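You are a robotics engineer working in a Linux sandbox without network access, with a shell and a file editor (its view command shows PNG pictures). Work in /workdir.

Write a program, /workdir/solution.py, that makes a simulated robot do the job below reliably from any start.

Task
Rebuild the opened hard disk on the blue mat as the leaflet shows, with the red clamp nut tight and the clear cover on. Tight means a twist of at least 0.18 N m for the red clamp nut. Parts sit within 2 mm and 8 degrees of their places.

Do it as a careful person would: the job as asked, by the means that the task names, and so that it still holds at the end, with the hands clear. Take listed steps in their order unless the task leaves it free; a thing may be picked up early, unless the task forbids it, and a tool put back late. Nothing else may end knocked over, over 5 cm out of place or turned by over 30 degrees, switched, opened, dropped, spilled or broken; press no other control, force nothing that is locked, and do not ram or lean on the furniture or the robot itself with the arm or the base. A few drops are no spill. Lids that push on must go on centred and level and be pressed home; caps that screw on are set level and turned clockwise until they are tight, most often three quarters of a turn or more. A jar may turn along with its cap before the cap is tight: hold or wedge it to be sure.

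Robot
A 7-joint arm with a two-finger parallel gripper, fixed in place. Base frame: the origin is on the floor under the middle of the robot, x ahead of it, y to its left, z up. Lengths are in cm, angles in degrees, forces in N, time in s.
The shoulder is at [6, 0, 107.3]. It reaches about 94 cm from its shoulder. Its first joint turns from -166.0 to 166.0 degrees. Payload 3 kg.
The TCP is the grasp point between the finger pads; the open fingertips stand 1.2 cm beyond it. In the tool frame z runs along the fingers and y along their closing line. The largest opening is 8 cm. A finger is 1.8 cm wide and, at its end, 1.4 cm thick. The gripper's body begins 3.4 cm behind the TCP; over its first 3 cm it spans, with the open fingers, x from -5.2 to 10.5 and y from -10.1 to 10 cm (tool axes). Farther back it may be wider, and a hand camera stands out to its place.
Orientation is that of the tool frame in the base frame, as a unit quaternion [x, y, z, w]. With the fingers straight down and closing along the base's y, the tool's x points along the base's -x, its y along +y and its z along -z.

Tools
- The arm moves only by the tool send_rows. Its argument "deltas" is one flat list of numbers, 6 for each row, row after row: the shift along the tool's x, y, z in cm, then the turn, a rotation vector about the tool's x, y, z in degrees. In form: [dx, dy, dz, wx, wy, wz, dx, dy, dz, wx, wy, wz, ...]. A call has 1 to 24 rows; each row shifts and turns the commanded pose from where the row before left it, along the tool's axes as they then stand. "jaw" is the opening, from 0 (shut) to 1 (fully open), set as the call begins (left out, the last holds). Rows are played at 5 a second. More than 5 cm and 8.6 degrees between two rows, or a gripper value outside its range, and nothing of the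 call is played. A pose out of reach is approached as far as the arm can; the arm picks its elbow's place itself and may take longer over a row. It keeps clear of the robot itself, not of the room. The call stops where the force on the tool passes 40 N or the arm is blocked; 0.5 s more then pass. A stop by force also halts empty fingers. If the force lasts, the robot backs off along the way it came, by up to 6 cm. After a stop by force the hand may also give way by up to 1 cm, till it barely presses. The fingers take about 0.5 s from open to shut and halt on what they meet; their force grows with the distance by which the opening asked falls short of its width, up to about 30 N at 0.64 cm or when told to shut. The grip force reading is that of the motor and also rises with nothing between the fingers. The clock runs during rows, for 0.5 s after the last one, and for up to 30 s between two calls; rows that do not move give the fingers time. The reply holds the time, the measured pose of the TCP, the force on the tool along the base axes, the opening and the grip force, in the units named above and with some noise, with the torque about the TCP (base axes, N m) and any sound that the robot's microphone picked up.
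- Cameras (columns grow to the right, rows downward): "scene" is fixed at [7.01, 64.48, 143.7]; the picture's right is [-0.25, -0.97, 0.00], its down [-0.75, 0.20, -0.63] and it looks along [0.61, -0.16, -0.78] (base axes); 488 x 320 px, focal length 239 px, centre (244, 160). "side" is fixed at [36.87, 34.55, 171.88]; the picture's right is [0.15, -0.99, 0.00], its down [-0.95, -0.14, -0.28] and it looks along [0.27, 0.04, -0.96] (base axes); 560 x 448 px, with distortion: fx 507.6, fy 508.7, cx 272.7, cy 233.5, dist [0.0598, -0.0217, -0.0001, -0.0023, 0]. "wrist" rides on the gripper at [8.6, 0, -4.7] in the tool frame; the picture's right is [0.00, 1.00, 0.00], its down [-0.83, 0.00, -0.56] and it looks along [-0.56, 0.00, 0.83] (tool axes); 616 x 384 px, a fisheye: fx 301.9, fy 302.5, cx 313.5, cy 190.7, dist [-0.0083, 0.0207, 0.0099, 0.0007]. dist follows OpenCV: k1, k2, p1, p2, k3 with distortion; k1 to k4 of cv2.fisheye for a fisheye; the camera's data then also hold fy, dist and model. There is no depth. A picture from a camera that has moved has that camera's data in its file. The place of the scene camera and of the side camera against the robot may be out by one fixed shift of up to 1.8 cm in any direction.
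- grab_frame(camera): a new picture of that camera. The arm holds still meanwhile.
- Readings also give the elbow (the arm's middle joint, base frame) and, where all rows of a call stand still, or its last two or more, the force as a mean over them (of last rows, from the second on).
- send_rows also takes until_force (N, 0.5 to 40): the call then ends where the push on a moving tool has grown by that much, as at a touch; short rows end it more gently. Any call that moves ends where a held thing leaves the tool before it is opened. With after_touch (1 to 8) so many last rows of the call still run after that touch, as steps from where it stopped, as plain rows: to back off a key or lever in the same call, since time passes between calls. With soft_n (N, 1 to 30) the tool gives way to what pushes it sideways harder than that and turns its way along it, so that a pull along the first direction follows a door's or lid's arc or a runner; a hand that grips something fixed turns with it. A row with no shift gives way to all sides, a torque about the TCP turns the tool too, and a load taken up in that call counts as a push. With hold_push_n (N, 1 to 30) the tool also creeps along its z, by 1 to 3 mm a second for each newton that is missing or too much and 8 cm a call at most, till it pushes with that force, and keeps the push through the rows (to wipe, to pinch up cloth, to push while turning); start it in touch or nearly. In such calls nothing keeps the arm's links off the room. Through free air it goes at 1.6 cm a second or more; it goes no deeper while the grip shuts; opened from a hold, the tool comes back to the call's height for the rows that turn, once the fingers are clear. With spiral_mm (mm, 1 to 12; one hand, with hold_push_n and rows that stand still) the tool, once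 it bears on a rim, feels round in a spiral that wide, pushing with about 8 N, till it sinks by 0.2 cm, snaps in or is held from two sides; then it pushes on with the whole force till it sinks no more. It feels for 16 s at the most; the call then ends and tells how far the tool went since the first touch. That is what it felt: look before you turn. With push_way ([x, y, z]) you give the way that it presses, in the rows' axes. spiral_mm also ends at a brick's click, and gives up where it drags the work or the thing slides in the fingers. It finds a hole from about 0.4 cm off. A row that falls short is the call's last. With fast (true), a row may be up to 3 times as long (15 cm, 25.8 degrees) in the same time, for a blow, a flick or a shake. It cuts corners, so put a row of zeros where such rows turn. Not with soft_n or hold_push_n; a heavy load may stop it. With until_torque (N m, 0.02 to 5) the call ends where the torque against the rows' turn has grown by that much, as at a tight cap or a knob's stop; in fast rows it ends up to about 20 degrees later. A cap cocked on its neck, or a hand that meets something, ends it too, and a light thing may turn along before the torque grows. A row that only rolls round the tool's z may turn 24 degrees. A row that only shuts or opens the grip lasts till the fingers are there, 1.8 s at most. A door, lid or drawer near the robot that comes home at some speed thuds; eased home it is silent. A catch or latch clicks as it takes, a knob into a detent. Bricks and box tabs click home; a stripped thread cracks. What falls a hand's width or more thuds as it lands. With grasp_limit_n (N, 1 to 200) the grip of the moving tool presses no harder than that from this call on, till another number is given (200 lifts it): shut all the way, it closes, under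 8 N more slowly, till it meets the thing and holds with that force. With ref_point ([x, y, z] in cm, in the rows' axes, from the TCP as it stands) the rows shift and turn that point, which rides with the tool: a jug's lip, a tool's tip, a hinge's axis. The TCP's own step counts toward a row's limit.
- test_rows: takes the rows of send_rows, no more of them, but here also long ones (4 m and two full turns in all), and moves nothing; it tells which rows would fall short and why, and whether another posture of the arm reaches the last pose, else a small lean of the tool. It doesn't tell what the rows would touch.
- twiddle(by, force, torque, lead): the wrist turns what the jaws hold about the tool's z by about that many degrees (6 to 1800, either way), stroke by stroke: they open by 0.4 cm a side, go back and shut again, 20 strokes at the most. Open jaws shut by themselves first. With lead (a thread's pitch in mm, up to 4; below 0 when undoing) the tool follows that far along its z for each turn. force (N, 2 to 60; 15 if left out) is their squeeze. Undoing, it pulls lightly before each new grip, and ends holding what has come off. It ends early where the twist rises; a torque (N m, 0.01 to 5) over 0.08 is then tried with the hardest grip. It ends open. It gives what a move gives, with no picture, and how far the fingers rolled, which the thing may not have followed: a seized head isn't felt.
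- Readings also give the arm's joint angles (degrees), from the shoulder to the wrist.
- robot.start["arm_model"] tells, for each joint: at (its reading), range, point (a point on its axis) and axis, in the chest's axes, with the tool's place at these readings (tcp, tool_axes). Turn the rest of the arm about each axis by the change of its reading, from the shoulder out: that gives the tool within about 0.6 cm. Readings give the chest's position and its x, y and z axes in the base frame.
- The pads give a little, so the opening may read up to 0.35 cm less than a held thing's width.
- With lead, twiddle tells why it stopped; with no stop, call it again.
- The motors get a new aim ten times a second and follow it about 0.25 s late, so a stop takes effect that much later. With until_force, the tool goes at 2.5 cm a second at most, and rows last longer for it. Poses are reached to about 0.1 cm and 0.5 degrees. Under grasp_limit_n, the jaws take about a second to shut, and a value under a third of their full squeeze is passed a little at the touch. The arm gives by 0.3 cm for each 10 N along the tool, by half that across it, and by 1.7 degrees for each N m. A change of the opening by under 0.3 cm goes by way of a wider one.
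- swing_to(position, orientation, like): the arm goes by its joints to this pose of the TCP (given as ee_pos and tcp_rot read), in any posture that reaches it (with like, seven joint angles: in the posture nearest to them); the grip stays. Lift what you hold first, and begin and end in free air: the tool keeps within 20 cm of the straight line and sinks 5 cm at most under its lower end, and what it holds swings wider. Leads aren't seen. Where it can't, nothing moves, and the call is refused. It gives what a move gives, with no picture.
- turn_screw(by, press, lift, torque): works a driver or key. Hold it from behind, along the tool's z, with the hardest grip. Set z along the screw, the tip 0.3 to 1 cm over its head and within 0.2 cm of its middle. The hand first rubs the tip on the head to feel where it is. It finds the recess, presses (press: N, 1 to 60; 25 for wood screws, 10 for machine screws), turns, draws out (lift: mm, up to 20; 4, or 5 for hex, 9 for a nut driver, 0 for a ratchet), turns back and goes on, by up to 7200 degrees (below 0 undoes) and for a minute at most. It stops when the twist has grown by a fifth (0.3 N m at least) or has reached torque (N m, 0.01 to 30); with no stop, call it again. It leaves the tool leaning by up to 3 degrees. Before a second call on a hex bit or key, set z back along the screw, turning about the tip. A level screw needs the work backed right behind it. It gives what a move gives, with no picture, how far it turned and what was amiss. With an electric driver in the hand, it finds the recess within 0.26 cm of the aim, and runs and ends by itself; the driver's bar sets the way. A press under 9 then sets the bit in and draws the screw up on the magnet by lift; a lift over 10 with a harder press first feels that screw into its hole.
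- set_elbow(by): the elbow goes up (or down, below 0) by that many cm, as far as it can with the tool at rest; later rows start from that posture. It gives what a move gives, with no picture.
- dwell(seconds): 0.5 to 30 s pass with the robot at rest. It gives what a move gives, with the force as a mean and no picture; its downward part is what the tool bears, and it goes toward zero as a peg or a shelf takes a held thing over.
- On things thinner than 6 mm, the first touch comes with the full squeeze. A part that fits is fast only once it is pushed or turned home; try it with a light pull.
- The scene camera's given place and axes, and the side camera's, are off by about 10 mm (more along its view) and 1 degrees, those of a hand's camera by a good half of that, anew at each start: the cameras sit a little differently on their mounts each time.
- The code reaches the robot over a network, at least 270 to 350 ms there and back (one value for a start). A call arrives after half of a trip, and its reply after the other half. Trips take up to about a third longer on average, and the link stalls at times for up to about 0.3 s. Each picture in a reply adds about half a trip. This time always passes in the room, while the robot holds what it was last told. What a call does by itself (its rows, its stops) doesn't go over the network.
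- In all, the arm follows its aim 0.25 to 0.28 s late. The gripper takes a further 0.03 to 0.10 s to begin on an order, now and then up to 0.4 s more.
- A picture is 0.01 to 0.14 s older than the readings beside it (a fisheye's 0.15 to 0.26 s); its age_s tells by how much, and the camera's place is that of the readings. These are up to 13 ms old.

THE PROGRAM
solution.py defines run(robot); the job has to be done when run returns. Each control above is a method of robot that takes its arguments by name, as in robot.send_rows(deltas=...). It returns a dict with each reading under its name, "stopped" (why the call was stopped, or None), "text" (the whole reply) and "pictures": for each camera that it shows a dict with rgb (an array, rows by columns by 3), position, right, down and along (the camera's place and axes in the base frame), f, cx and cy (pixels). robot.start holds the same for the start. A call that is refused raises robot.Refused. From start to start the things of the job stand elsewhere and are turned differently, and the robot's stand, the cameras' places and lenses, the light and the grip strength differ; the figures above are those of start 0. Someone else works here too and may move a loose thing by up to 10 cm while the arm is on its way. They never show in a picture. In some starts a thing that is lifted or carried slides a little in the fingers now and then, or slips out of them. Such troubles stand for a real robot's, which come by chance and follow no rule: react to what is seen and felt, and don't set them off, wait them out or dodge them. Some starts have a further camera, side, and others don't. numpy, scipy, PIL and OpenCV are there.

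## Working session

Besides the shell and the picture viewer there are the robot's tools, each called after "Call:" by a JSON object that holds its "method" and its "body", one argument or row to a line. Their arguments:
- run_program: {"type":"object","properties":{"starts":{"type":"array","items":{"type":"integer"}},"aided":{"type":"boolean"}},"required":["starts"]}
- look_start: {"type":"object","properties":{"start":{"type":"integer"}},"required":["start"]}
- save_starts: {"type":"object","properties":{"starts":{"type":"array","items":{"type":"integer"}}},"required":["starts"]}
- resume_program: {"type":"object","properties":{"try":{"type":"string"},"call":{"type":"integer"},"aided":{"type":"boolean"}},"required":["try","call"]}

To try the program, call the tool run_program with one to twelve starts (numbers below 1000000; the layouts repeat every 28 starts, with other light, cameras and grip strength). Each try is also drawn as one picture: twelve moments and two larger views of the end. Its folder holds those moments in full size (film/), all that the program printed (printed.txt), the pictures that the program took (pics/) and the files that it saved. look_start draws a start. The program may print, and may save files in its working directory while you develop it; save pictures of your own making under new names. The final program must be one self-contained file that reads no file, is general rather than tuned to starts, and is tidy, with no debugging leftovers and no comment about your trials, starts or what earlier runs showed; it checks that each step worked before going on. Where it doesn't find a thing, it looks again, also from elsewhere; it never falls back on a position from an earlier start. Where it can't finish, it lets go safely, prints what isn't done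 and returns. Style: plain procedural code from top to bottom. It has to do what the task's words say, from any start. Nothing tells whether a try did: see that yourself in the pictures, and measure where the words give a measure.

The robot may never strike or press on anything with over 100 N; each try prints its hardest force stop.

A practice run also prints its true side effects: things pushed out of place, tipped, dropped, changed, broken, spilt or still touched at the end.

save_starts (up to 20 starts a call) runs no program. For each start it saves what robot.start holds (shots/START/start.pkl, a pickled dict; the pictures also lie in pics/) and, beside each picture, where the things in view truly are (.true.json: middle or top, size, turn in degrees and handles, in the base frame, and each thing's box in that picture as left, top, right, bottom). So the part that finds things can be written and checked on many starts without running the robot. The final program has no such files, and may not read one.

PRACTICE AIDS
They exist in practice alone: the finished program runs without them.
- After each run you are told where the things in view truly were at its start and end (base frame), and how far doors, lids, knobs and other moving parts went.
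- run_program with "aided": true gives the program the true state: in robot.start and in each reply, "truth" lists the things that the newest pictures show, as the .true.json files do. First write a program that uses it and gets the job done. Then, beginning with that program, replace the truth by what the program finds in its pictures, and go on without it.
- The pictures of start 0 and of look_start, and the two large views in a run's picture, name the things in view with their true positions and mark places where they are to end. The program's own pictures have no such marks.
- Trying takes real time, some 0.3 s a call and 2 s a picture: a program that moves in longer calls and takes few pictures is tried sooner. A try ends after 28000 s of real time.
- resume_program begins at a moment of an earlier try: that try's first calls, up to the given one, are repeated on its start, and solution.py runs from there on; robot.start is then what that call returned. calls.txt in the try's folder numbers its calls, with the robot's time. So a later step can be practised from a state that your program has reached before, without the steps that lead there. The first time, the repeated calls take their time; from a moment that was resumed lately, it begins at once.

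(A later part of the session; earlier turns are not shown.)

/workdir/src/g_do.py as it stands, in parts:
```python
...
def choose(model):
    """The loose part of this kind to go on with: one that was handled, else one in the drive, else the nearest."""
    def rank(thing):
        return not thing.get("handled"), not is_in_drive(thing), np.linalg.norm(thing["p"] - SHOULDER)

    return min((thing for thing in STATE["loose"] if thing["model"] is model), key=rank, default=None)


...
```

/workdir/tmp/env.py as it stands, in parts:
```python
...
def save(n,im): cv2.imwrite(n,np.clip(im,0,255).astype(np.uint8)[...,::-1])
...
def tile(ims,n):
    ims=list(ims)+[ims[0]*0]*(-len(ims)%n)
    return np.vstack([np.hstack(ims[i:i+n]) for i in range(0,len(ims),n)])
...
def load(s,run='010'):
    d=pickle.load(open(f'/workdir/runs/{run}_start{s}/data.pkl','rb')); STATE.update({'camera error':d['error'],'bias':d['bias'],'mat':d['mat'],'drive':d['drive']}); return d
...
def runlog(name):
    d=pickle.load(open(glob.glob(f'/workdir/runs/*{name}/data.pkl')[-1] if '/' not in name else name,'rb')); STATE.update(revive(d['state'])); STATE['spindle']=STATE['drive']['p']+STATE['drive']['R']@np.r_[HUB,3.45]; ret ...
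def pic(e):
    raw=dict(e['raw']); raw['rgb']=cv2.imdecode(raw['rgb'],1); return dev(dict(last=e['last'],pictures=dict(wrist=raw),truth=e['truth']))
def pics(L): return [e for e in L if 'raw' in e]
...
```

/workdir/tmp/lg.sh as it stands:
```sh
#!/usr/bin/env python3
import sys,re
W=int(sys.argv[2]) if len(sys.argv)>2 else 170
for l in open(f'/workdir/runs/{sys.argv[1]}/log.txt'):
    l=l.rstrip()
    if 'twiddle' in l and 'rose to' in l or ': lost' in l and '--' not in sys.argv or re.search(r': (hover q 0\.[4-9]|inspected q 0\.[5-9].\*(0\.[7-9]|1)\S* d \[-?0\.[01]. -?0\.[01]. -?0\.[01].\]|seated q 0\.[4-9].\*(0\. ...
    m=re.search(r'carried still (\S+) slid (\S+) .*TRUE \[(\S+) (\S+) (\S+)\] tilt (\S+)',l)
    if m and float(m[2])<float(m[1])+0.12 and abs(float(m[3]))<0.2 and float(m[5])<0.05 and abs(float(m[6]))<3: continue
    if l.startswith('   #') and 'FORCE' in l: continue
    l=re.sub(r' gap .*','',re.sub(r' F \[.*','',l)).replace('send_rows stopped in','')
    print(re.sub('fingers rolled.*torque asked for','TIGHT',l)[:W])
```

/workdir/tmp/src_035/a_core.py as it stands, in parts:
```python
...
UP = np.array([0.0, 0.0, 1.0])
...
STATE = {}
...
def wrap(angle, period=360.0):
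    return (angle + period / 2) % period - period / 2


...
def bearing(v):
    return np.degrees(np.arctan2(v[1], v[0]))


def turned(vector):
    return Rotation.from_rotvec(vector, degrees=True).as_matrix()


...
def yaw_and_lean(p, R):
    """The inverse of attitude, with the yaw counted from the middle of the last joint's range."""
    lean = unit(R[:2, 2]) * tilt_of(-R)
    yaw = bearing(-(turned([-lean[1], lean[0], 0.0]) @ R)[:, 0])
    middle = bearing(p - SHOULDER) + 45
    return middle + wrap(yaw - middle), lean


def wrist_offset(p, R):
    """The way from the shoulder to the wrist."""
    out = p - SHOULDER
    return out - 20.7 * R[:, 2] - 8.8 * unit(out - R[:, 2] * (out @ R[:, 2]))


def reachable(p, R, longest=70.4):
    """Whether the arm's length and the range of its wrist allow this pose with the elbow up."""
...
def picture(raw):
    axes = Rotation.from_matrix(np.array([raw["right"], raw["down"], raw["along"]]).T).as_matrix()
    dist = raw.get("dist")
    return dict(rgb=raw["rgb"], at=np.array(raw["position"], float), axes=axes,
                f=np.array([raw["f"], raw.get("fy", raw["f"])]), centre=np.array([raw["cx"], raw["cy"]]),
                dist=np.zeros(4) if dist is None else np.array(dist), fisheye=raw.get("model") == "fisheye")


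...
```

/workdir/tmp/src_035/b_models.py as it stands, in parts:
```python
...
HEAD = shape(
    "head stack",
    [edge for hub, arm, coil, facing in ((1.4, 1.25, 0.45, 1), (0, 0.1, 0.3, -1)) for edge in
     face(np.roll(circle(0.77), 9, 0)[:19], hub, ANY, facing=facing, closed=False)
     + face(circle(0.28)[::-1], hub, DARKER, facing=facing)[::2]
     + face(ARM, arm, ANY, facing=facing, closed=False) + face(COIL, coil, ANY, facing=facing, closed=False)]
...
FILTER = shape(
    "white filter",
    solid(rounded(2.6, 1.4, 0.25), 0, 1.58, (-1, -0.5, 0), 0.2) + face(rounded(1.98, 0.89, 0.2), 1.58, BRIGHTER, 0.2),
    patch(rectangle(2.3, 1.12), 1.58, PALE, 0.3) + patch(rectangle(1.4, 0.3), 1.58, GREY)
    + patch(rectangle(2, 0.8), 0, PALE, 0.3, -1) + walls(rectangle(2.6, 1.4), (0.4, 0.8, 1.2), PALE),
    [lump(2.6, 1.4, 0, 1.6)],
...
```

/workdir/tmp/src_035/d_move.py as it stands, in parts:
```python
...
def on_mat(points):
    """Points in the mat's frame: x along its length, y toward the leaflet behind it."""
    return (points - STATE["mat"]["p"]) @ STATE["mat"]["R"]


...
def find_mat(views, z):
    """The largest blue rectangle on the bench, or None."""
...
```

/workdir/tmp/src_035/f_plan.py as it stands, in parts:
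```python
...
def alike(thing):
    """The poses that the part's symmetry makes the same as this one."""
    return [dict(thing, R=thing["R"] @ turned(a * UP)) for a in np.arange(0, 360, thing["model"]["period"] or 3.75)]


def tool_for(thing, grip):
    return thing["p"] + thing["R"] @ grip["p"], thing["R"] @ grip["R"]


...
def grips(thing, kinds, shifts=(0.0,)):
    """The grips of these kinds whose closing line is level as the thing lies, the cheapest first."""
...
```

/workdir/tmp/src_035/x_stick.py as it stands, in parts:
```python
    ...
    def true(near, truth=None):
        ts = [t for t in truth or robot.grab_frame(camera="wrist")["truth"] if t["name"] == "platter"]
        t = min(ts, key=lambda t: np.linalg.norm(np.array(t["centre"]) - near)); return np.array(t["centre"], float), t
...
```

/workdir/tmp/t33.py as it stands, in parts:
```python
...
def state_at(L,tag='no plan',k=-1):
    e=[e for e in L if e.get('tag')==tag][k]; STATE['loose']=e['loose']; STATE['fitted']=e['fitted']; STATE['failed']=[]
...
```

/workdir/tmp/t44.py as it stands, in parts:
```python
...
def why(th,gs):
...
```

Call:
{"method": "run_program", "body": {
  "starts": [308,311,313,314,317,321,324,326]
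}}

```text
start 308: the program ran to its end; ended at 817 s after 360 calls; force stops 0; side effects: none; picture: runs/036_start308/film.png
truly, at the start (base frame, cm): platter middle [46.3, 65.2, 77.3], turned -43.0 degrees; spacer ring middle [59.2, 60.3, 77.2], turned -56.0 degrees; platter middle [39.8, 58.3, 77.3], turned -43.0 degrees; spacer ring middle [54.3, 57.1, 77.2], turned -56.0 degrees; platter middle [33.3, 51.4, 77.3], turned -43.0 degrees; orange head ramp middle [60.1, 34.9, 75.9], turned -79.0 degrees; silver magnet yoke middle [63.5, 24.5, 77.1], turned -47.0 degrees; head stack middle [54.0, 32.2, 75.9], turned -15.0 degrees; blue magnet yoke middle [66.3, 21.4, 76.9], turned -47.0 degrees; white air filter middle [74.1, 40.0, 76.0], turned -91.0 degrees; clear service cover middle [81.5, 32.6, 77.3], turned -129.0 degrees; red clamp nut middle [49.4, 53.8, 77.4], turned -56.0 degrees; platter board middle [39.8, 58.3, 76.4], turned -43.0 degrees; purple cache battery middle [23.0, 64.0, 77.3], turned -57.0 degrees; ring board middle [54.3, 57.1, 76.2], turned -56.0 degrees; orange boot stick middle [30.6, 73.2, 78.2], turned -45.0 degrees
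truly, at the end (base frame, cm): platter middle [59.3, 47.0, 77.8], turned -161.0 degrees; spacer ring middle [59.3, 47.0, 77.6], turned 97.0 degrees; platter middle [59.3, 47.0, 77.3], turned -151.0 degrees; spacer ring middle [59.3, 47.1, 77.0], turned -84.0 degrees; platter middle [59.4, 47.0, 76.8], turned -59.0 degrees; orange head ramp middle [57.4, 43.5, 77.0], turned -17.0 degrees; silver magnet yoke middle [64.0, 41.5, 76.8], turned -17.0 degrees; head stack middle [61.2, 42.3, 77.3], turned -17.0 degrees; blue magnet yoke middle [64.0, 41.4, 77.4], turned -17.0 degrees; white air filter middle [66.5, 44.3, 77.1], turned -45.0 degrees; clear service cover middle [61.2, 44.9, 79.0], turned -45.0 degrees; red clamp nut middle [59.3, 47.0, 78.3], turned -117.0 degrees; ring board middle [54.3, 57.1, 76.2], turned -56.0 degrees; leaflet middle [85.5, 63.9, 88.3], turned -41.0 degrees; parts board middle [67.4, 20.2, 76.4], turned -47.0 degrees; platter board middle [39.8, 58.3, 76.4], turned -43.0 degrees
All parts are fitted, the nut is tight and the cover is on.

start 311: the program ran to its end; ended at 831 s after 378 calls; force stops 0; side effects: none; picture: runs/036_start311/film.png
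truly, at the start (base frame, cm): platter middle [38.6, 64.2, 77.3], turned -46.0 degrees; spacer ring middle [47.3, 55.5, 77.2], turned -53.0 degrees; platter middle [31.8, 57.5, 77.3], turned -46.0 degrees; spacer ring middle [42.6, 52.0, 77.2], turned -53.0 degrees; platter middle [25.0, 50.9, 77.3], turned -46.0 degrees; orange head ramp middle [36.0, 33.9, 75.9], turned -47.0 degrees; silver magnet yoke middle [49.5, 32.3, 77.1], turned -49.0 degrees; head stack middle [61.7, 41.5, 77.5], turned -22.0 degrees; blue magnet yoke middle [52.2, 29.1, 76.9], turned -49.0 degrees; white air filter middle [63.8, 33.4, 76.0], turned 81.0 degrees; clear service cover middle [78.6, 29.4, 77.3], turned -64.0 degrees; red clamp nut middle [37.9, 48.5, 77.4], turned -53.0 degrees; purple cache battery middle [15.9, 64.0, 77.3], turned -57.0 degrees; black fan middle [10.3, 69.6, 78.2], turned -35.0 degrees; platter board middle [31.8, 57.5, 76.4], turned -46.0 degrees
truly, at the end (base frame, cm): platter middle [52.3, 47.0, 77.8], turned -64.0 degrees; spacer ring middle [52.3, 47.0, 77.6], turned -61.0 degrees; platter middle [52.3, 47.0, 77.3], turned -65.0 degrees; spacer ring middle [52.3, 47.0, 77.0], turned -65.0 degrees; platter middle [52.3, 47.0, 76.8], turned -68.0 degrees; orange head ramp middle [50.3, 43.5, 77.0], turned -17.0 degrees; silver magnet yoke middle [57.0, 41.5, 76.8], turned -17.0 degrees; head stack middle [54.2, 42.3, 77.3], turned -17.0 degrees; blue magnet yoke middle [57.0, 41.5, 77.4], turned -17.0 degrees; white air filter middle [59.4, 44.2, 77.1], turned 135.0 degrees; clear service cover middle [54.1, 44.9, 79.0], turned 135.0 degrees; red clamp nut middle [52.3, 47.0, 78.3], turned -83.0 degrees; ring board middle [42.6, 52.0, 76.2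], turned -53.0 degrees; parts board middle [53.2, 27.8, 76.4], turned -49.0 degrees; leaflet middle [70.9, 70.1, 88.3], turned -40.0 degrees; platter board middle [31.8, 57.5, 76.4], turned -46.0 degrees
All parts are fitted, the nut is tight and the cover is on.

start 313: the program ran to its end; ended at 943 s after 436 calls; force stops 0; side effects: none; picture: runs/036_start313/film.png
truly, at the start (base frame, cm): platter middle [46.8, 58.4, 77.3], turned -43.0 degrees; spacer ring middle [52.7, 50.4, 77.2], turned -31.0 degrees; platter middle [40.3, 51.5, 77.3], turned -43.0 degrees; spacer ring middle [49.7, 45.3, 77.2], turned -31.0 degrees; platter middle [33.8, 44.6, 77.3], turned -43.0 degrees; orange head ramp middle [55.4, 33.0, 75.9], turned -55.0 degrees; silver magnet yoke middle [62.7, 22.5, 77.1], turned -54.0 degrees; head stack middle [66.7, 5.7, 75.9], turned -91.0 degrees; blue magnet yoke middle [65.2, 19.1, 76.9], turned -54.0 degrees; white air filter middle [51.0, 32.8, 76.0], turned 148.0 degrees; clear service cover middle [77.5, 28.5, 77.3], turned 43.0 degrees; red clamp nut middle [46.7, 40.3, 77.4], turned -31.0 degrees; ring board middle [49.7, 45.3, 76.2], turned -31.0 degrees; platter board middle [40.3, 51.5, 76.4], turned -43.0 degrees; purple cache battery middle [23.0, 56.9, 77.3], turned -57.0 degrees; parts board middle [66.2, 17.7, 76.4], turned -54.0 degrees
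truly, at the end (base frame, cm): platter middle [59.3, 40.0, 77.8], turned -62.0 degrees; spacer ring middle [59.3, 40.0, 77.6], turned -42.0 degrees; platter middle [59.3, 39.9, 77.3], turned -51.0 degrees; spacer ring middle [59.3, 40.0, 77.0], turned -38.0 degrees; platter middle [59.3, 39.9, 76.8], turned -51.0 degrees; orange head ramp middle [57.4, 36.4, 77.0], turned -17.0 degrees; silver magnet yoke middle [64.0, 34.4, 76.8], turned -17.0 degrees; head stack middle [61.2, 35.2, 77.3], turned -18.0 degrees; blue magnet yoke middle [64.0, 34.4, 77.4], turned -17.0 degrees; white air filter middle [66.5, 37.2, 77.1], turned 136.0 degrees; clear service cover middle [61.2, 37.9, 79.0], turned -45.0 degrees; red clamp nut middle [59.3, 40.0, 78.3], turned -57.0 degrees; ring board middle [49.7, 45.3, 76.2], turned -31.0 degrees; parts board middle [66.2, 17.7, 76.4], turned -54.0 degrees; platter board middle [40.3, 51.5, 76.4], turned -43.0 degrees; leaflet middle [84.1, 61.4, 88.3], turned -47.0 degrees
All parts are fitted, the nut is tight and the cover is on.

start 314: the program ran to its end; ended at 975 s after 455 calls; force stops 0; side effects: none; picture: runs/036_start314/film.png
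truly, at the start (base frame, cm): platter middle [44.9, 55.8, 77.3], turned -44.0 degrees; spacer ring middle [44.7, 43.1, 77.2], turned -32.0 degrees; platter middle [38.2, 49.1, 77.3], turned -44.0 degrees; spacer ring middle [41.5, 38.1, 77.2], turned -32.0 degrees; platter middle [31.6, 42.3, 77.3], turned -44.0 degrees; orange head ramp middle [42.0, 15.5, 75.7], turned -45.0 degrees; silver magnet yoke middle [57.4, 15.7, 77.1], turned -35.0 degrees; head stack middle [67.5, 16.2, 75.9], turned 130.0 degrees; blue magnet yoke middle [60.8, 13.3, 76.9], turned -35.0 degrees; white air filter middle [67.2, -1.2, 76.0], turned -114.0 degrees; clear service cover middle [75.8, 23.5, 77.3], turned 116.0 degrees; red clamp nut middle [38.4, 33.1, 77.4], turned -32.0 degrees; parts board middle [62.1, 12.4, 76.4], turned -35.0 degrees; brass chip shield middle [82.9, -3.0, 76.9], turned -45.0 degrees; ring board middle [41.5, 38.1, 76.2], turned -32.0 degrees
truly, at the end (base frame, cm): platter middle [55.8, 36.4, 77.8], turned -96.0 degrees; spacer ring middle [55.8, 36.4, 77.6], turned -68.0 degrees; platter middle [55.8, 36.4, 77.3], turned -54.0 degrees; spacer ring middle [55.8, 36.4, 77.0], turned -45.0 degrees; platter middle [55.8, 36.4, 76.8], turned -56.0 degrees; orange head ramp middle [53.9, 32.9, 77.0], turned -17.0 degrees; silver magnet yoke middle [60.5, 30.9, 76.8], turned -17.0 degrees; head stack middle [57.7, 31.7, 77.3], turned -17.0 degrees; blue magnet yoke middle [60.5, 30.9, 77.4], turned -18.0 degrees; white air filter middle [62.9, 33.7, 77.1], turned -44.0 degrees; clear service cover middle [57.6, 34.3, 79.0], turned 135.0 degrees; red clamp nut middle [55.8, 36.4, 78.3], turned -104.0 degrees; ring board middle [41.5, 38.1, 76.2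], turned -32.0 degrees; parts board middle [62.1, 12.4, 76.4], turned -35.0 degrees; platter board middle [38.2, 49.1, 76.4], turned -44.0 degrees; leaflet middle [83.3, 51.4, 88.3], turned -40.0 degrees
All parts are fitted, the nut is tight and the cover is on.

start 317: the program ran to its end; ended at 824 s after 381 calls; force stops 0; side effects: none; picture: runs/036_start317/film.png
truly, at the start (base frame, cm): platter middle [17.4, 64.5, 77.3], turned 0.0 degrees; spacer ring middle [27.6, 56.6, 77.2], turned 7.0 degrees; platter middle [17.3, 55.0, 77.3], turned 0.0 degrees; spacer ring middle [28.3, 50.7, 77.2], turned 7.0 degrees; platter middle [17.3, 45.5, 77.3], turned 0.0 degrees; orange head ramp middle [37.5, 43.9, 75.9], turned -18.0 degrees; silver magnet yoke middle [51.0, 44.7, 77.1], turned 9.0 degrees; head stack middle [56.6, 38.2, 76.0], turned -52.0 degrees; blue magnet yoke middle [55.1, 45.4, 76.9], turned 9.0 degrees; white air filter middle [30.2, 74.1, 76.0], turned -75.0 degrees; clear service cover middle [63.5, 64.5, 77.3], turned -160.0 degrees; red clamp nut middle [28.9, 44.9, 77.4], turned 7.0 degrees; ring board middle [28.3, 50.7, 76.2], turned 7.0 degrees; platter board middle [17.3, 55.0, 76.4], turned 0.0 degrees; parts board middle [56.7, 45.7, 76.4], turned 9.0 degrees
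truly, at the end (base frame, cm): platter middle [38.7, 60.2, 77.8], turned -19.0 degrees; spacer ring middle [38.7, 60.2, 77.6], turned -1.0 degrees; platter middle [38.8, 60.2, 77.3], turned 15.0 degrees; spacer ring middle [38.7, 60.2, 77.0], turned 0.0 degrees; platter middle [38.7, 60.2, 76.8], turned 15.0 degrees; orange head ramp middle [39.9, 56.4, 77.0], turned 28.0 degrees; silver magnet yoke middle [46.0, 59.6, 76.8], turned 28.0 degrees; head stack middle [43.4, 58.2, 77.3], turned 26.0 degrees; blue magnet yoke middle [46.0, 59.6, 77.4], turned 28.0 degrees; white air filter middle [45.7, 63.2, 77.1], turned 0.0 degrees; clear service cover middle [41.6, 60.0, 79.0], turned 180.0 degrees; red clamp nut middle [38.7, 60.2, 78.3], turned -31.0 degrees; ring board middle [28.3, 50.7, 76.2], turned 7.0 degrees; parts board middle [56.7, 45.7, 76.4], turned 9.0 degrees; leaflet middle [36.7, 89.3, 88.3], turned 3.0 degrees; platter board middle [17.3, 55.0, 76.4], turned 0.0 degrees
All parts are fitted, the nut is tight and the cover is on.

start 321: the program ran to its end; ended at 997 s after 477 calls; force stops 0; side effects: none; picture: runs/036_start321/film.png
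truly, at the start (base frame, cm): platter middle [43.7, 62.7, 77.3], turned -45.0 degrees; spacer ring middle [56.0, 58.3, 77.2], turned -41.0 degrees; platter middle [36.9, 56.0, 77.3], turned -45.0 degrees; spacer ring middle [52.2, 53.8, 77.2], turned -41.0 degrees; platter middle [30.2, 49.4, 77.3], turned -45.0 degrees; orange head ramp middle [51.2, 17.3, 75.9], turned 154.0 degrees; silver magnet yoke middle [56.0, 26.6, 77.1], turned -53.0 degrees; head stack middle [67.2, 35.0, 75.9], turned 51.0 degrees; blue magnet yoke middle [58.5, 23.2, 76.9], turned -53.0 degrees; white air filter middle [45.6, 34.8, 76.0], turned -109.0 degrees; clear service cover middle [79.8, 24.4, 77.3], turned 103.0 degrees; red clamp nut middle [48.3, 49.4, 77.4], turned -41.0 degrees; parts board middle [59.5, 21.9, 76.4], turned -53.0 degrees; brass chip shield middle [82.9, 4.1, 76.9], turned -45.0 degrees; blue corner bumper middle [83.4, -5.7, 75.8], turned -37.0 degrees
truly, at the end (base frame, cm): platter middle [55.8, 43.5, 77.8], turned 152.0 degrees; spacer ring middle [55.8, 43.5, 77.6], turned 77.0 degrees; platter middle [55.8, 43.5, 77.3], turned -88.0 degrees; spacer ring middle [55.8, 43.5, 77.0], turned -52.0 degrees; platter middle [55.8, 43.5, 76.8], turned -62.0 degrees; orange head ramp middle [53.9, 39.9, 77.0], turned -17.0 degrees; silver magnet yoke middle [60.5, 37.9, 76.8], turned -17.0 degrees; head stack middle [57.7, 38.8, 77.3], turned -17.0 degrees; blue magnet yoke middle [60.5, 37.9, 77.4], turned -17.0 degrees; white air filter middle [62.9, 40.7, 77.1], turned 135.0 degrees; clear service cover middle [57.6, 41.4, 79.0], turned 135.0 degrees; red clamp nut middle [55.8, 43.5, 78.3], turned -89.0 degrees; ring board middle [52.2, 53.8, 76.2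], turned -41.0 degrees; parts board middle [59.5, 21.9, 76.4], turned -53.0 degrees; leaflet middle [79.4, 60.7, 88.3], turned -46.0 degrees; platter board middle [36.9, 56.0, 76.4], turned -45.0 degrees
All parts are fitted, the nut is tight and the cover is on.

start 324: the program ran to its end; ended at 794 s after 350 calls; force stops 0; side effects: none; picture: runs/036_start324/film.png
truly, at the start (base frame, cm): platter middle [48.1, 59.4, 77.3], turned -45.0 degrees; spacer ring middle [53.4, 47.6, 77.2], turned -45.0 degrees; platter middle [41.4, 52.7, 77.3], turned -45.0 degrees; spacer ring middle [49.2, 43.4, 77.2], turned -45.0 degrees; platter middle [34.6, 46.0, 77.3], turned -45.0 degrees; orange head ramp middle [26.8, 44.0, 75.9], turned -71.0 degrees; silver magnet yoke middle [63.6, 17.1, 77.1], turned -44.0 degrees; head stack middle [57.1, 22.2, 75.9], turned -150.0 degrees; blue magnet yoke middle [66.6, 14.2, 76.9], turned -44.0 degrees; white air filter middle [79.0, 37.4, 76.0], turned -122.0 degrees; clear service cover middle [79.7, 24.5, 77.3], turned 137.0 degrees; red clamp nut middle [45.0, 39.3, 77.4], turned -45.0 degrees; purple cache battery middle [23.0, 56.9, 77.3], turned -57.0 degrees; black fan middle [17.3, 62.6, 78.2], turned -35.0 degrees; orange boot stick middle [30.6, 66.1, 78.2], turned -45.0 degrees; thumb nut middle [5.3, 72.5, 76.2], turned -45.0 degrees
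truly, at the end (base frame, cm): platter middle [59.4, 39.9, 77.8], turned -97.0 degrees; spacer ring middle [59.4, 40.0, 77.6], turned 160.0 degrees; platter middle [59.3, 39.9, 77.3], turned -79.0 degrees; spacer ring middle [59.3, 39.9, 77.0], turned -54.0 degrees; platter middle [59.3, 40.0, 76.8], turned -53.0 degrees; orange head ramp middle [57.4, 36.4, 77.0], turned -17.0 degrees; silver magnet yoke middle [64.0, 34.4, 76.8], turned -17.0 degrees; head stack middle [61.2, 35.2, 77.3], turned -17.0 degrees; blue magnet yoke middle [64.0, 34.4, 77.4], turned -17.0 degrees; white air filter middle [66.5, 37.2, 77.1], turned -44.0 degrees; clear service cover middle [61.2, 37.8, 79.0], turned 135.0 degrees; red clamp nut middle [59.3, 40.0, 78.3], turned -117.0 degrees; ring board middle [49.2, 43.4, 76.2], turned -45.0 degrees; platter board middle [41.4, 52.7, 76.4], turned -45.0 degrees; parts board middle [67.8, 13.1, 76.4], turned -44.0 degrees; leaflet middle [86.9, 57.5, 88.3], turned -41.0 degrees
All parts are fitted, the nut is tight and the cover is on.

start 326: the program ran to its end; ended at 758 s after 318 calls; force stops 0; side effects: none; picture: runs/036_start326/film.png
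truly, at the start (base frame, cm): platter middle [47.5, 65.5, 77.3], turned -44.0 degrees; spacer ring middle [55.8, 57.1, 77.2], turned -50.0 degrees; platter middle [41.0, 58.6, 77.3], turned -44.0 degrees; spacer ring middle [51.3, 53.3, 77.2], turned -50.0 degrees; platter middle [34.4, 51.7, 77.3], turned -44.0 degrees; orange head ramp middle [48.6, 28.6, 75.9], turned -139.0 degrees; silver magnet yoke middle [61.9, 25.3, 77.1], turned -55.0 degrees; head stack middle [84.1, 42.6, 75.9], turned 124.0 degrees; blue magnet yoke middle [64.3, 21.8, 76.9], turned -55.0 degrees; white air filter middle [47.9, 35.3, 76.0], turned -123.0 degrees; clear service cover middle [74.5, 33.7, 77.3], turned -150.0 degrees; red clamp nut middle [46.8, 49.5, 77.4], turned -50.0 degrees; parts board middle [65.2, 20.5, 76.4], turned -55.0 degrees; ring board middle [51.3, 53.3, 76.2], turned -50.0 degrees; platter board middle [41.0, 58.6, 76.4], turned -44.0 degrees
truly, at the end (base frame, cm): platter middle [59.3, 47.0, 77.8], turned -117.0 degrees; spacer ring middle [59.3, 47.0, 77.6], turned 176.0 degrees; platter middle [59.3, 47.0, 77.3], turned -60.0 degrees; spacer ring middle [59.3, 47.0, 77.0], turned -61.0 degrees; platter middle [59.3, 47.0, 76.8], turned -56.0 degrees; orange head ramp middle [57.4, 43.4, 77.0], turned -17.0 degrees; silver magnet yoke middle [64.0, 41.5, 76.8], turned -17.0 degrees; head stack middle [87.5, 35.8, 75.9], turned 130.0 degrees; blue magnet yoke middle [64.3, 21.8, 76.9], turned -55.0 degrees; white air filter middle [47.9, 35.3, 76.0], turned -123.0 degrees; clear service cover middle [73.9, 31.3, 77.3], turned 150.0 degrees; red clamp nut middle [59.3, 47.0, 78.3], turned -111.0 degrees; small bare drive middle [94.9, 16.1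, 77.0], turned -45.0 degrees; parts board middle [65.2, 20.5, 76.4], turned -55.0 degrees; parts board middle [91.4, 12.6, 76.1], turned -45.0 degrees; green bridge board middle [90.0, 11.1, 77.0], turned -45.0 degrees
Not fitted: head stack, blue yoke, white filter, clear cover
```

View /workdir/runs/036_start326/film.png

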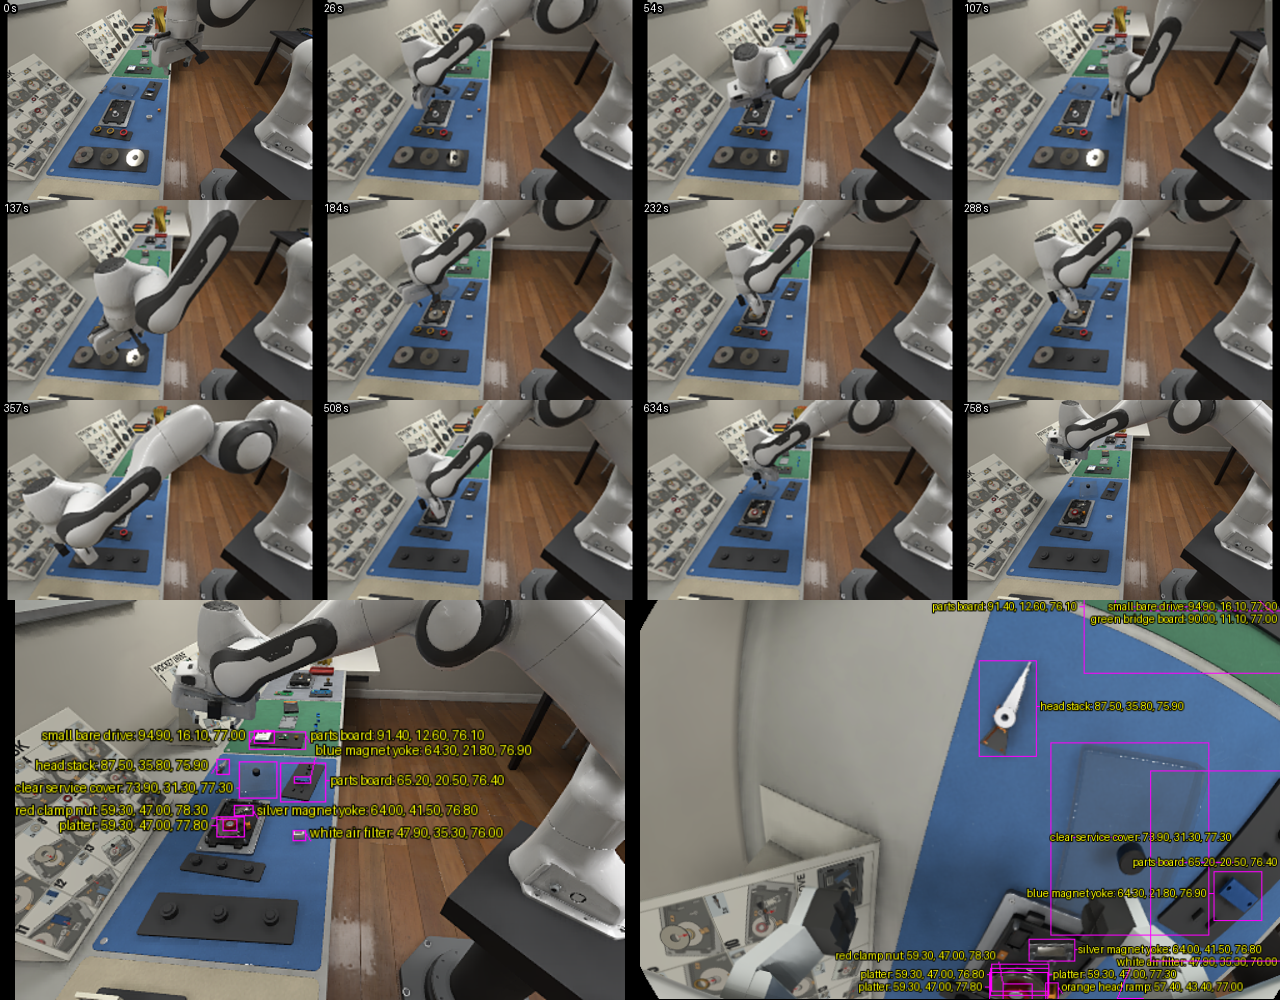

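```bash
cd /workdir; ls runs/036_start326 runs/036_start326/pics | head -30; tail -75 runs/036_start326/calls.txt | cut -c1-170
```

```text
runs/036_start326:
calls.txt
film
film.png
pics
printed.txt
solution.py

runs/036_start326/pics:
000_scene.json
000_scene.png
000_side.json
000_side.png
000_wrist.json
000_wrist.png
002_wrist.json
002_wrist.png
005_wrist.json
005_wrist.png
007_wrist.json
007_wrist.png
010_wrist.json
010_wrist.png
012_wrist.json
012_wrist.png
015_wrist.json
015_wrist.png
018_wrist.json
018_wrist.png
020_wrist.json
244 576.0 s send_rows
245 577.0 s send_rows
246 578.1 s send_rows
247 579.1 s send_rows
248 580.2 s send_rows
249 584.2 s send_rows
250 585.9 s send_rows
251 588.0 s send_rows
252 589.8 s send_rows
253 590.2 s grab_frame
254 594.0 s send_rows
255 594.4 s grab_frame
256 599.2 s send_rows
257 599.5 s grab_frame
258 603.0 s send_rows
259 603.3 s grab_frame
260 605.6 s send_rows
261 606.0 s grab_frame
262 613.8 s send_rows
263 614.1 s grab_frame
264 618.0 s send_rows
265 618.3 s grab_frame
266 622.2 s send_rows
267 622.6 s grab_frame
268 633.5 s send_rows
269 633.8 s grab_frame
270 635.9 s send_rows
271 637.0 s send_rows
272 638.8 s send_rows
273 639.1 s grab_frame
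274 641.3 s send_rows
275 644.6 s send_rows
276 644.9 s grab_frame
277 646.9 s send_rows
278 648.4 s send_rows
279 650.2 s send_rows
280 651.9 s send_rows
281 654.0 s send_rows
282 654.3 s grab_frame
283 658.2 s send_rows
284 658.5 s grab_frame
285 664.4 s send_rows
286 665.7 s send_rows
287 666.1 s grab_frame
288 674.2 s send_rows
289 674.5 s grab_frame
290 678.0 s send_rows
291 678.3 s grab_frame
292 680.7 s send_rows
293 681.1 s grab_frame
294 687.0 s send_rows
295 687.4 s grab_frame
296 692.5 s send_rows
297 692.8 s grab_frame
298 697.1 s send_rows
299 697.5 s grab_frame
300 702.4 s send_rows
301 702.7 s grab_frame
302 705.4 s send_rows
303 705.7 s grab_frame
304 708.6 s send_rows
305 709.0 s grab_frame
306 711.7 s send_rows
307 712.0 s grab_frame
308 714.5 s send_rows
309 714.9 s grab_frame
310 717.8 s send_rows
311 718.1 s grab_frame
312 738.1 s send_rows
313 738.5 s grab_frame
314 742.0 s send_rows
315 742.4 s grab_frame
316 744.7 s send_rows
317 745.1 s grab_frame
318 757.9 s send_rows
```

```bash
cd /workdir; ./build.sh src/x_debug.py
```

```text
1610 solution.py
```

Call:
{"method": "run_program", "body": {
  "starts": [326,270],
  "aided": true
}}

```text
start 326: the program ran to its end; ended at 1097 s after 453 calls; force stops 0; side effects: none; picture: runs/037_start326/film.png
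truly, at the start (base frame, cm): platter middle [47.5, 65.5, 77.3], turned -44.0 degrees; spacer ring middle [55.8, 57.1, 77.2], turned -50.0 degrees; platter middle [41.0, 58.6, 77.3], turned -44.0 degrees; spacer ring middle [51.3, 53.3, 77.2], turned -50.0 degrees; platter middle [34.4, 51.7, 77.3], turned -44.0 degrees; orange head ramp middle [48.6, 28.6, 75.9], turned -139.0 degrees; silver magnet yoke middle [61.9, 25.3, 77.1], turned -55.0 degrees; head stack middle [84.1, 42.6, 75.9], turned 124.0 degrees; blue magnet yoke middle [64.3, 21.8, 76.9], turned -55.0 degrees; white air filter middle [47.9, 35.3, 76.0], turned -123.0 degrees; clear service cover middle [74.5, 33.7, 77.3], turned -150.0 degrees; red clamp nut middle [46.8, 49.5, 77.4], turned -50.0 degrees; parts board middle [65.2, 20.5, 76.4], turned -55.0 degrees; ring board middle [51.3, 53.3, 76.2], turned -50.0 degrees; platter board middle [41.0, 58.6, 76.4], turned -44.0 degrees
truly, at the end (base frame, cm): platter middle [59.3, 47.0, 77.8], turned -155.0 degrees; spacer ring middle [59.3, 47.1, 77.6], turned -148.0 degrees; platter middle [59.4, 47.0, 77.3], turned -56.0 degrees; spacer ring middle [59.3, 47.0, 77.0], turned -58.0 degrees; platter middle [59.3, 47.1, 76.8], turned -55.0 degrees; orange head ramp middle [57.4, 43.5, 77.0], turned -17.0 degrees; silver magnet yoke middle [64.0, 41.4, 76.8], turned -17.0 degrees; head stack middle [61.3, 42.3, 77.3], turned -17.0 degrees; blue magnet yoke middle [64.0, 41.4, 77.4], turned -17.0 degrees; white air filter middle [66.5, 44.2, 77.1], turned 135.0 degrees; clear service cover middle [61.1, 44.9, 79.0], turned 135.0 degrees; red clamp nut middle [59.3, 47.0, 78.3], turned -115.0 degrees; ring board middle [51.3, 53.3, 76.2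], turned -50.0 degrees; platter board middle [41.0, 58.6, 76.4], turned -44.0 degrees; leaflet middle [72.0, 74.5, 88.3], turned -41.0 degrees; parts board middle [65.2, 20.5, 76.4], turned -55.0 degrees
All parts are fitted, the nut is tight and the cover is on.
real 1529 clock 1097.2

start 270: the program ran to its end; ended at 922 s after 419 calls; force stops 0; side effects: none; picture: runs/037_start270/film.png
truly, at the start (base frame, cm): platter middle [47.5, 65.5, 77.3], turned -44.0 degrees; spacer ring middle [55.8, 57.1, 77.2], turned -50.0 degrees; platter middle [41.0, 58.6, 77.3], turned -44.0 degrees; spacer ring middle [51.3, 53.3, 77.2], turned -50.0 degrees; platter middle [34.4, 51.7, 77.3], turned -44.0 degrees; orange head ramp middle [48.6, 28.6, 75.9], turned -139.0 degrees; silver magnet yoke middle [61.9, 25.3, 77.1], turned -55.0 degrees; head stack middle [84.1, 42.6, 75.9], turned 124.0 degrees; blue magnet yoke middle [64.3, 21.8, 76.9], turned -55.0 degrees; white air filter middle [47.9, 35.3, 76.0], turned -123.0 degrees; clear service cover middle [74.5, 33.7, 77.3], turned -150.0 degrees; red clamp nut middle [46.8, 49.5, 77.4], turned -50.0 degrees; parts board middle [65.2, 20.5, 76.4], turned -55.0 degrees; ring board middle [51.3, 53.3, 76.2], turned -50.0 degrees
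truly, at the end (base frame, cm): platter middle [59.3, 47.0, 77.8], turned -159.0 degrees; spacer ring middle [59.3, 47.0, 77.6], turned -156.0 degrees; platter middle [59.3, 47.0, 77.3], turned -148.0 degrees; spacer ring middle [59.4, 47.0, 77.0], turned -59.0 degrees; platter middle [59.4, 47.0, 76.8], turned -55.0 degrees; orange head ramp middle [57.4, 43.5, 77.0], turned -17.0 degrees; silver magnet yoke middle [64.0, 41.5, 76.8], turned -17.0 degrees; head stack middle [61.3, 42.3, 77.3], turned -17.0 degrees; blue magnet yoke middle [64.0, 41.5, 77.4], turned -17.0 degrees; white air filter middle [66.5, 44.3, 77.1], turned 135.0 degrees; clear service cover middle [61.1, 45.0, 79.0], turned 135.0 degrees; red clamp nut middle [59.3, 47.0, 78.3], turned -125.0 degrees; ring board middle [51.3, 53.3, 76.2], turned -50.0 degrees; platter board middle [41.0, 58.6, 76.4], turned -44.0 degrees; parts board middle [65.2, 20.5, 76.4], turned -55.0 degrees; leaflet middle [72.0, 74.5, 88.3], turned -41.0 degrees
All parts are fitted, the nut is tight and the cover is on.
real 1285 clock 922.1
```

```bash
cd /workdir; python3 tmp/lg.sh 037_start326 200 | tail -40; echo; python3 tmp/lg.sh 037_start270 200 | tail -20; grep -h "plan head" runs/037*/log.txt
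```

```text
594 #222 p69 red clam: twiddle [0.04 -0.11 -0.10] fingers rolled: 692.0 strokes: 9
614 #228 p71 red clam: seated q 0.80*1.00 d [-0.01 0.02 -0.29] r [0 -0 0]
672 #258 p82 head sta: no plan
687 #264 p85 head sta: inspected q 0.02*0.08 TRUE [5.0 -2.9 -0.0] z 77.3 tilt 0/0 d [0.57 -0.99 0.04] r [0 -0 0]
725 #282 p94 head sta: searched 12
779 #294 p100 head sta: no plan
796 #300 p103 head sta: plan clear MOVE 2.1(0.0 2.1 0.0) w2.2 L0.00 lean 0/0 tilt 0
858 #330 p112 head sta: plan head  MOVE 22.6(10.7 9.5 2.4) w7.3 L0.15 lean 43/43 tilt 0
1088 #452 p148 clear co: inspected q 0.36*0.81 d [-0.01 -0.04 0.01] r [-0 0 4]

118 #43 p19 orange r: carried still 0.69 slid 0.69 n 41 [-0.00 0.00 -0.01] TRUE [-0.10 -0.10 -0.09] tilt 4
382 #179 p59 platter: lowered [0.02 -0.01 -0.54] 0.63
548 #226 p71 red clam: seated q 0.76*1.00 d [0.01 -0.00 -0.29] r [-0 -0 -0]
611 #258 p82 head sta: no plan
626 #264 p85 head sta: plan clear MOVE 0.2(0.0 0.2 0.0) w2.2 L0.00 lean 0/0 tilt 0
682 #294 p94 head sta: plan head  MOVE 22.3(10.7 9.9 1.7) w7.3 L0.15 lean 44/43 tilt 0
844 #381 p119 white fi: carried still 0.65 slid 0.64 n 54 [0.00 -0.00 -0.01] TRUE [-0.05 0.10 -0.13] tilt 3
682 #294 p94 head sta: plan head  MOVE 22.3(10.7 9.9 1.7) w7.3 L0.15 lean 44/43 tilt 0 
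728 #318 p100 head sta: plan head  fit 2.1(0.0 0.0 2.1) w1.6 L0.00 lean 0/0 tilt 0 
858 #330 p112 head sta: plan head  MOVE 22.6(10.7 9.5 2.4) w7.3 L0.15 lean 43/43 tilt 0 
906 #355 p118 head sta: plan head  fit 2.3(0.0 0.2 2.1) w1.6 L0.00 lean 0/0 tilt 0 
```

```bash
cd /workdir; cat > tmp/t72.py <<'E'
exec(open('/workdir/tmp/t44.py').read().split("\nif __name__")[0])
L=runlog('037_start270'); E=[e for e in L if e.get('tag')=='plan' and e['step']=='head stack']
e=E[1]; STATE['loose']=e['loose']; STATE['fitted']=e['fitted']; STATE['failed']=[]
th=choose(HEAD); print(th['p'],bearing(th['R'][:,0]),[(o['model']['name'],o['p']) for o in STATE['loose']],STATE['mat'])
R=turned(130*UP); th['R']=R; th['p']=np.array([87.5,35.8,th['p'][2]])+0.88*R[:,0]
print(on_mat(th['p']))
gs=[g for g in grips(th,HEAD['grips']+HEAD['spare'],(0,.5,-.5))]
why(th,gs)
out=[]
for g in gs:
    p,R=tool_for(th,g); out.append((np.linalg.norm(wrist_offset(p,R)),g['width'],g['cost'],yaw_and_lean(p,R),reachable(p,R,73)))
for o in sorted(out,key=lambda o:o[0])[:8]: print(o)
L=runlog('035_start306'); state_at(L); th=choose(FILTER); print(th['p'],th['R'],[(o['model']['name'],o['p']) for o in STATE['loose']])
gs=[g for g in grips(th,FILTER['grips']+FILTER['spare'],(0,.5,-.5))]
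why(th,gs)
out=[]
for g in gs:
  for pose in alike(th):
    p,R=tool_for(pose,g); out.append((np.linalg.norm(wrist_offset(p,R)),g['width'],g['cost'],yaw_and_lean(p,R),reachable(p,R,73)))
for o in sorted(out,key=lambda o:o[0])[:8]: print(o)
E
python3 tmp/t72.py; python3 tmp/lg.sh 035_start306 200 | tail -12
```

```text
[83.72 43.15 75.12] 124.3924967061554 [('blue yoke', array([64.37, 21.73, 76.46])), ('white filter', array([48.02, 35.28, 75.12])), ('clear cover', array([73.93, 31.17, 75.12])), ('head stack', array([83.72, 43.15, 75.12]))] {'p': array([59.13, 41.38, 75.12]), 'R': array([[ 0.71,  0.71,  0.  ],
       [-0.71,  0.71,  0.  ],
       [ 0.  ,  0.  ,  1.  ]]), 'yaw': np.float64(315.0), 'size': [64.70027160644531, 39.59798049926758]}
[23.13 16.2   0.  ]
Counter({"['unreach', 'leaflet']": 863, "['unreach', 'leaflet', 'fing']": 303, "['unreach', 'leaflet', 'body', 'fing']": 77, "['unreach', 'body', 'fing']": 29, "['unreach']": 25, "['unreach', 'leaflet', 'body']": 24, "['unreach', 'fing']": 15, "['unreach', 'body']": 8})
(np.float64(71.0088960917676), 7.35, 10.683333333333332, (np.float64(220.0), array([33.71, 28.28])), False)
(np.float64(71.22159204156648), 7.35, 9.683333333333334, (np.float64(220.0), array([33.71, 28.28])), False)
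(np.float64(71.23176856287999), 7.35, 8.683333333333332, (np.float64(220.0), array([33.71, 28.28])), False)
(np.float64(71.44380100022377), 7.35, 7.683333333333333, (np.float64(220.0), array([33.71, 28.28])), False)
(np.float64(71.45546319522128), 7.35, 9.683333333333334, (np.float64(220.0), array([29.11, 24.43])), False)
(np.float64(71.45725563093352), 7.35, 10.683333333333332, (np.float64(219.99999999999997), array([33.71, 28.28])), False)
(np.float64(71.65090347153802), 7.35, 8.683333333333334, (np.float64(220.0), array([29.11, 24.43])), False)
(np.float64(71.66862096530431), 7.35, 9.683333333333334, (np.float64(220.0), array([33.71, 28.28])), False)
[77.05 35.82 75.82] [[ 0.63 -0.    0.77]
 [ 0.77 -0.   -0.63]
 [ 0.    1.    0.  ]] [('clear cover', array([86.71, 22.38, 75.08])), ('white filter', array([77.05, 35.82, 75.82]))]
Counter({"['unreach', 'leaflet', 'body', 'fing', 'board']": 410, "['unreach', 'leaflet', 'fing']": 145, "['unreach', 'leaflet']": 62, "['unreach', 'body', 'fing', 'board']": 40, "['leaflet', 'fing', 'board']": 37, "['unreach']": 36, "['leaflet', 'fing']": 35, "['leaflet', 'body', 'fing', 'board']": 25, "['unreach', 'leaflet', 'body', 'fing']": 14, "['unreach', 'body', 'board']": 11, "['unreach', 'leaflet', 'fing', 'board']": 8, "['unreach', 'board']": 5, "['unreach', 'fing']": 4, "['leaflet']": 3, "['unreach', 'fing', 'board']": 2, "['unreach', 'leaflet', 'body']": 2, "['leaflet', 'board']": 1})
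(np.float64(62.48279669594924), 1.6, 9.533333333333333, (np.float64(230.61557415013374), array([27.92, 34.01])), False)
(np.float64(62.62017989412307), 1.6, 10.483333333333333, (np.float64(230.61557415013374), array([27.92, 34.01])), False)
(np.float64(62.67826825815295), 1.6, 7.533333333333333, (np.float64(230.6155741501337), array([27.92, 34.01])), False)
(np.float64(62.813741656242065), 1.6, 8.483333333333333, (np.float64(230.61557415013377), array([27.92, 34.01])), False)
(np.float64(62.86664596734401), 1.6, 9.483333333333334, (np.float64(230.61557415013374), array([27.92, 34.01])), False)
(np.float64(62.87669181058721), 1.6, 9.533333333333333, (np.float64(230.61557415013374), array([27.92, 34.01])), False)
(np.float64(62.930799090861484), 1.6, 8.533333333333333, (np.float64(230.61557415013374), array([24.11, 29.37])), False)
(np.float64(63.010256997637114), 1.6, 10.483333333333333, (np.float64(230.61557415013377), array([27.92, 34.01])), False)
398 #187 p67 spacer r: DROPPED row 1/7
408 #193 p70 spacer r: inspected q 0.79*1.00 TRUE [0.1 -0.0 0.0] z 77.2 tilt 9/9 d [-0.59 -0.28 1.38] r [-0 -9 1]
448 #213 p75 spacer r: seated q 0.72*1.00 d [0.04 -0.06 0.11] r [-0 0 0]
648 #277 p93 red clam: seated q 0.83*1.00 d [0.01 -0.01 -0.27] r [0 -0 0]
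683 #295 p98 silver y: DROPPED row 1/9
693 #301 p101 silver y: inspected q 0.93*0.90 d [0.84 -0.90 0.89] r [0 0 0]
763 #338 p111 head sta: DROPPED row 3/10
773 #344 p114 head sta: inspected q 0.76*0.95 d [-0.02 -0.04 -0.50] r [-0 -0 -18]
886 #405 p132 white fi: DROPPED row 4/9
896 #411 p135 white fi: inspected q 0.79*1.00 TRUE [0.0 -0.0 0.1] z 75.9 tilt 90/90 d [-1.32 0.52 0.25] r [85 35 35]
915 #419 p139 white fi: all round q 0.81*1.00 TRUE [0.0 -0.0 0.1] z 75.9 tilt 90/90 d [-1.33 0.52 0.23] r [85 35 35]
915 #419 p139 white fi: no plan<string>:105: RuntimeWarning: invalid value encountered in arccos
```

```bash
cd /workdir; cat > tmp/t73.py <<'E'
exec(open('/workdir/tmp/env.py').read())
for s in range(28):
    st=pickle.load(open(f'shots/{s}/start.pkl','rb'))
    mat=find_mat([picture(r) for r in st['pictures'].values()],75.2); STATE['mat']=mat
    T={}
    for f in glob.glob(f'shots/{s}/pics/*.true.json'):
        d=json.load(open(f)); d=d if isinstance(d,list) else d.get('things',d)
        for t in d: T[(t['name'],tuple(t.get('centre') or t.get('middle') or t.get('top')))]=t
    out=[]
    for (n,c),t in T.items():
        l=on_mat(np.array(c,float))
        if l[1]>19 and abs(l[0])<60: out.append(f"{n} {l.round(0)} {wrap(t.get('yaw',0)-mat['yaw'],90):.0f} {t.get('size')}")
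    print(s,np.round(mat['size']),out)
E
python3 tmp/t73.py
```

```text
0 [68. 43.] []
1 [65. 42.] []
2 [66. 45.] []
3 [66. 42.] []
4 [70. 43.] []
5 [71. 51.] []
6 [66. 43.] []
7 [66. 40.] []
8 [67. 42.] []
9 [68. 42.] []
10 [66. 44.] []
11 [70. 43.] []
12 [68. 41.] []
13 [68. 40.] []
14 [68. 45.] []
15 [66. 41.] []
16 [66. 45.] []
17 [68. 44.] []
18 [67. 41.] []
19 [68. 42.] []
20 [66. 41.] []
21 [65. 42.] []
22 [72. 48.] []
23 [65. 43.] []
24 [66. 41.] ['clear service cover [25. 21.  2.] 9 [14.7, 10.2, 4.3]']
25 [67. 44.] []
26 [66. 42.] []
27 [71. 40.] []
```

```bash
cd /workdir; cat > tmp/t73.py <<'E'
exec(open('/workdir/tmp/env.py').read())
done=set(); ims=[]
for run in sorted(glob.glob('/workdir/runs/03[01457]_*/data.pkl')+glob.glob('/workdir/runs/025_*/data.pkl')):
    s=int(run.split('start')[1].split('/')[0])%28
    if s in done: continue
    done.add(s); L=runlog(run); mat=STATE['mat']; T={}
    for p in pics(L):
        for t in p['truth'] or []: T.setdefault((t['name'],tuple(t['centre'])),t)
    out=[]
    for (n,c),t in T.items():
        l=on_mat(np.array(c,float))
        if l[1]>19 and abs(l[0])<70: out.append(f"{n} {l.round(0)} {wrap(t.get('yaw',0)-mat['yaw'],90):.0f} {t.get('size')}")
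    print(s,np.round(mat['size']),out)
    if len(ims)<12: ims+= [pic(pics(L)[k])['rgb'][::2,::2] for k in (1,2,3)]
save('tmp/a.png',tile(ims,3))
E
python3 tmp/t73.py
```

```text
17 [65. 39.] ['leaflet [-9. 33. 13.] -1 [42.0, 19.3, 26.5]']
18 [65. 40.] ['leaflet [-14.  33.  13.] 4 [42.0, 19.3, 26.5]']
19 [65. 40.] ['leaflet [-5. 34. 13.] 2 [42.0, 19.3, 26.5]']
20 [65. 40.] ['leaflet [-1. 36. 13.] -3 [42.0, 19.3, 26.5]']
22 [65. 40.] ['leaflet [ 1. 35. 13.] 7 [42.0, 19.3, 26.5]']
24 [65. 39.] ['clear service cover [23. 21.  2.] 9 [14.7, 10.2, 4.3]', 'leaflet [-7. 35. 13.] -7 [42.0, 19.3, 26.5]', 'clear service cover [22. 21.  2.] 10 [14.7, 10.2, 4.3]', 'clear service cover [22. 21.  2.] 11 [14.7, 10.2, 4.3]']
25 [65. 40.] ['leaflet [ 6. 35. 13.] 3 [42.0, 19.3, 26.5]']
27 [64. 39.] ['leaflet [-1. 35. 13.] 2 [42.0, 19.3, 26.5]']
3 [65. 40.] ['leaflet [-7. 34. 13.] 5 [42.0, 19.3, 26.5]']
13 [65. 39.] ['leaflet [ 1. 33. 13.] -1 [42.0, 19.3, 26.5]']
14 [65. 40.] ['leaflet [ 4. 36. 13.] -2 [42.0, 19.3, 26.5]']
21 [64. 40.] ['leaflet [-3. 36. 13.] -2 [42.0, 19.3, 26.5]']
23 [65. 39.] ['leaflet [ 3. 33. 13.] 2 [42.0, 19.3, 26.5]']
26 [65. 40.] ['leaflet [-3. 36. 13.] -2 [42.0, 19.3, 26.5]']
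1 [65. 40.] ['leaflet [ 6. 33. 13.] 0 [42.0, 19.3, 26.5]']
4 [65. 39.] ['leaflet [-2. 36. 13.] -3 [42.0, 19.3, 26.5]']
6 [64. 39.] ['leaflet [ 5. 34. 13.] 5 [42.0, 19.3, 26.5]']
9 [64. 39.] ['leaflet [-6. 33. 13.] 3 [42.0, 19.3, 26.5]']
10 [64. 39.] ['leaflet [ 5. 34. 13.] -8 [42.0, 19.3, 26.5]']
15 [65. 40.] ['leaflet [ 4. 32. 13.] 1 [42.0, 19.3, 26.5]']
0 [65. 39.] ['leaflet [ 3. 35. 13.] 4 [42.0, 19.3, 26.5]']
2 [65. 39.] ['leaflet [ 7. 34. 13.] -6 [42.0, 19.3, 26.5]']
5 [65. 39.] ['leaflet [-1. 37. 13.] -2 [42.0, 19.3, 26.5]']
7 [64. 39.] ['leaflet [-4. 34. 13.] -2 [42.0, 19.3, 26.5]']
8 [65. 39.] ['leaflet [-11.  35.  13.] 2 [42.0, 19.3, 26.5]']
11 [64. 40.] ['leaflet [ 4. 34. 13.] -8 [42.0, 19.3, 26.5]']
16 [65. 40.] ['leaflet [ 3. 36. 13.] 4 [42.0, 19.3, 26.5]']
12 [65. 40.] ['leaflet [ 9. 35. 13.] 0 [42.0, 19.3, 26.5]']
```

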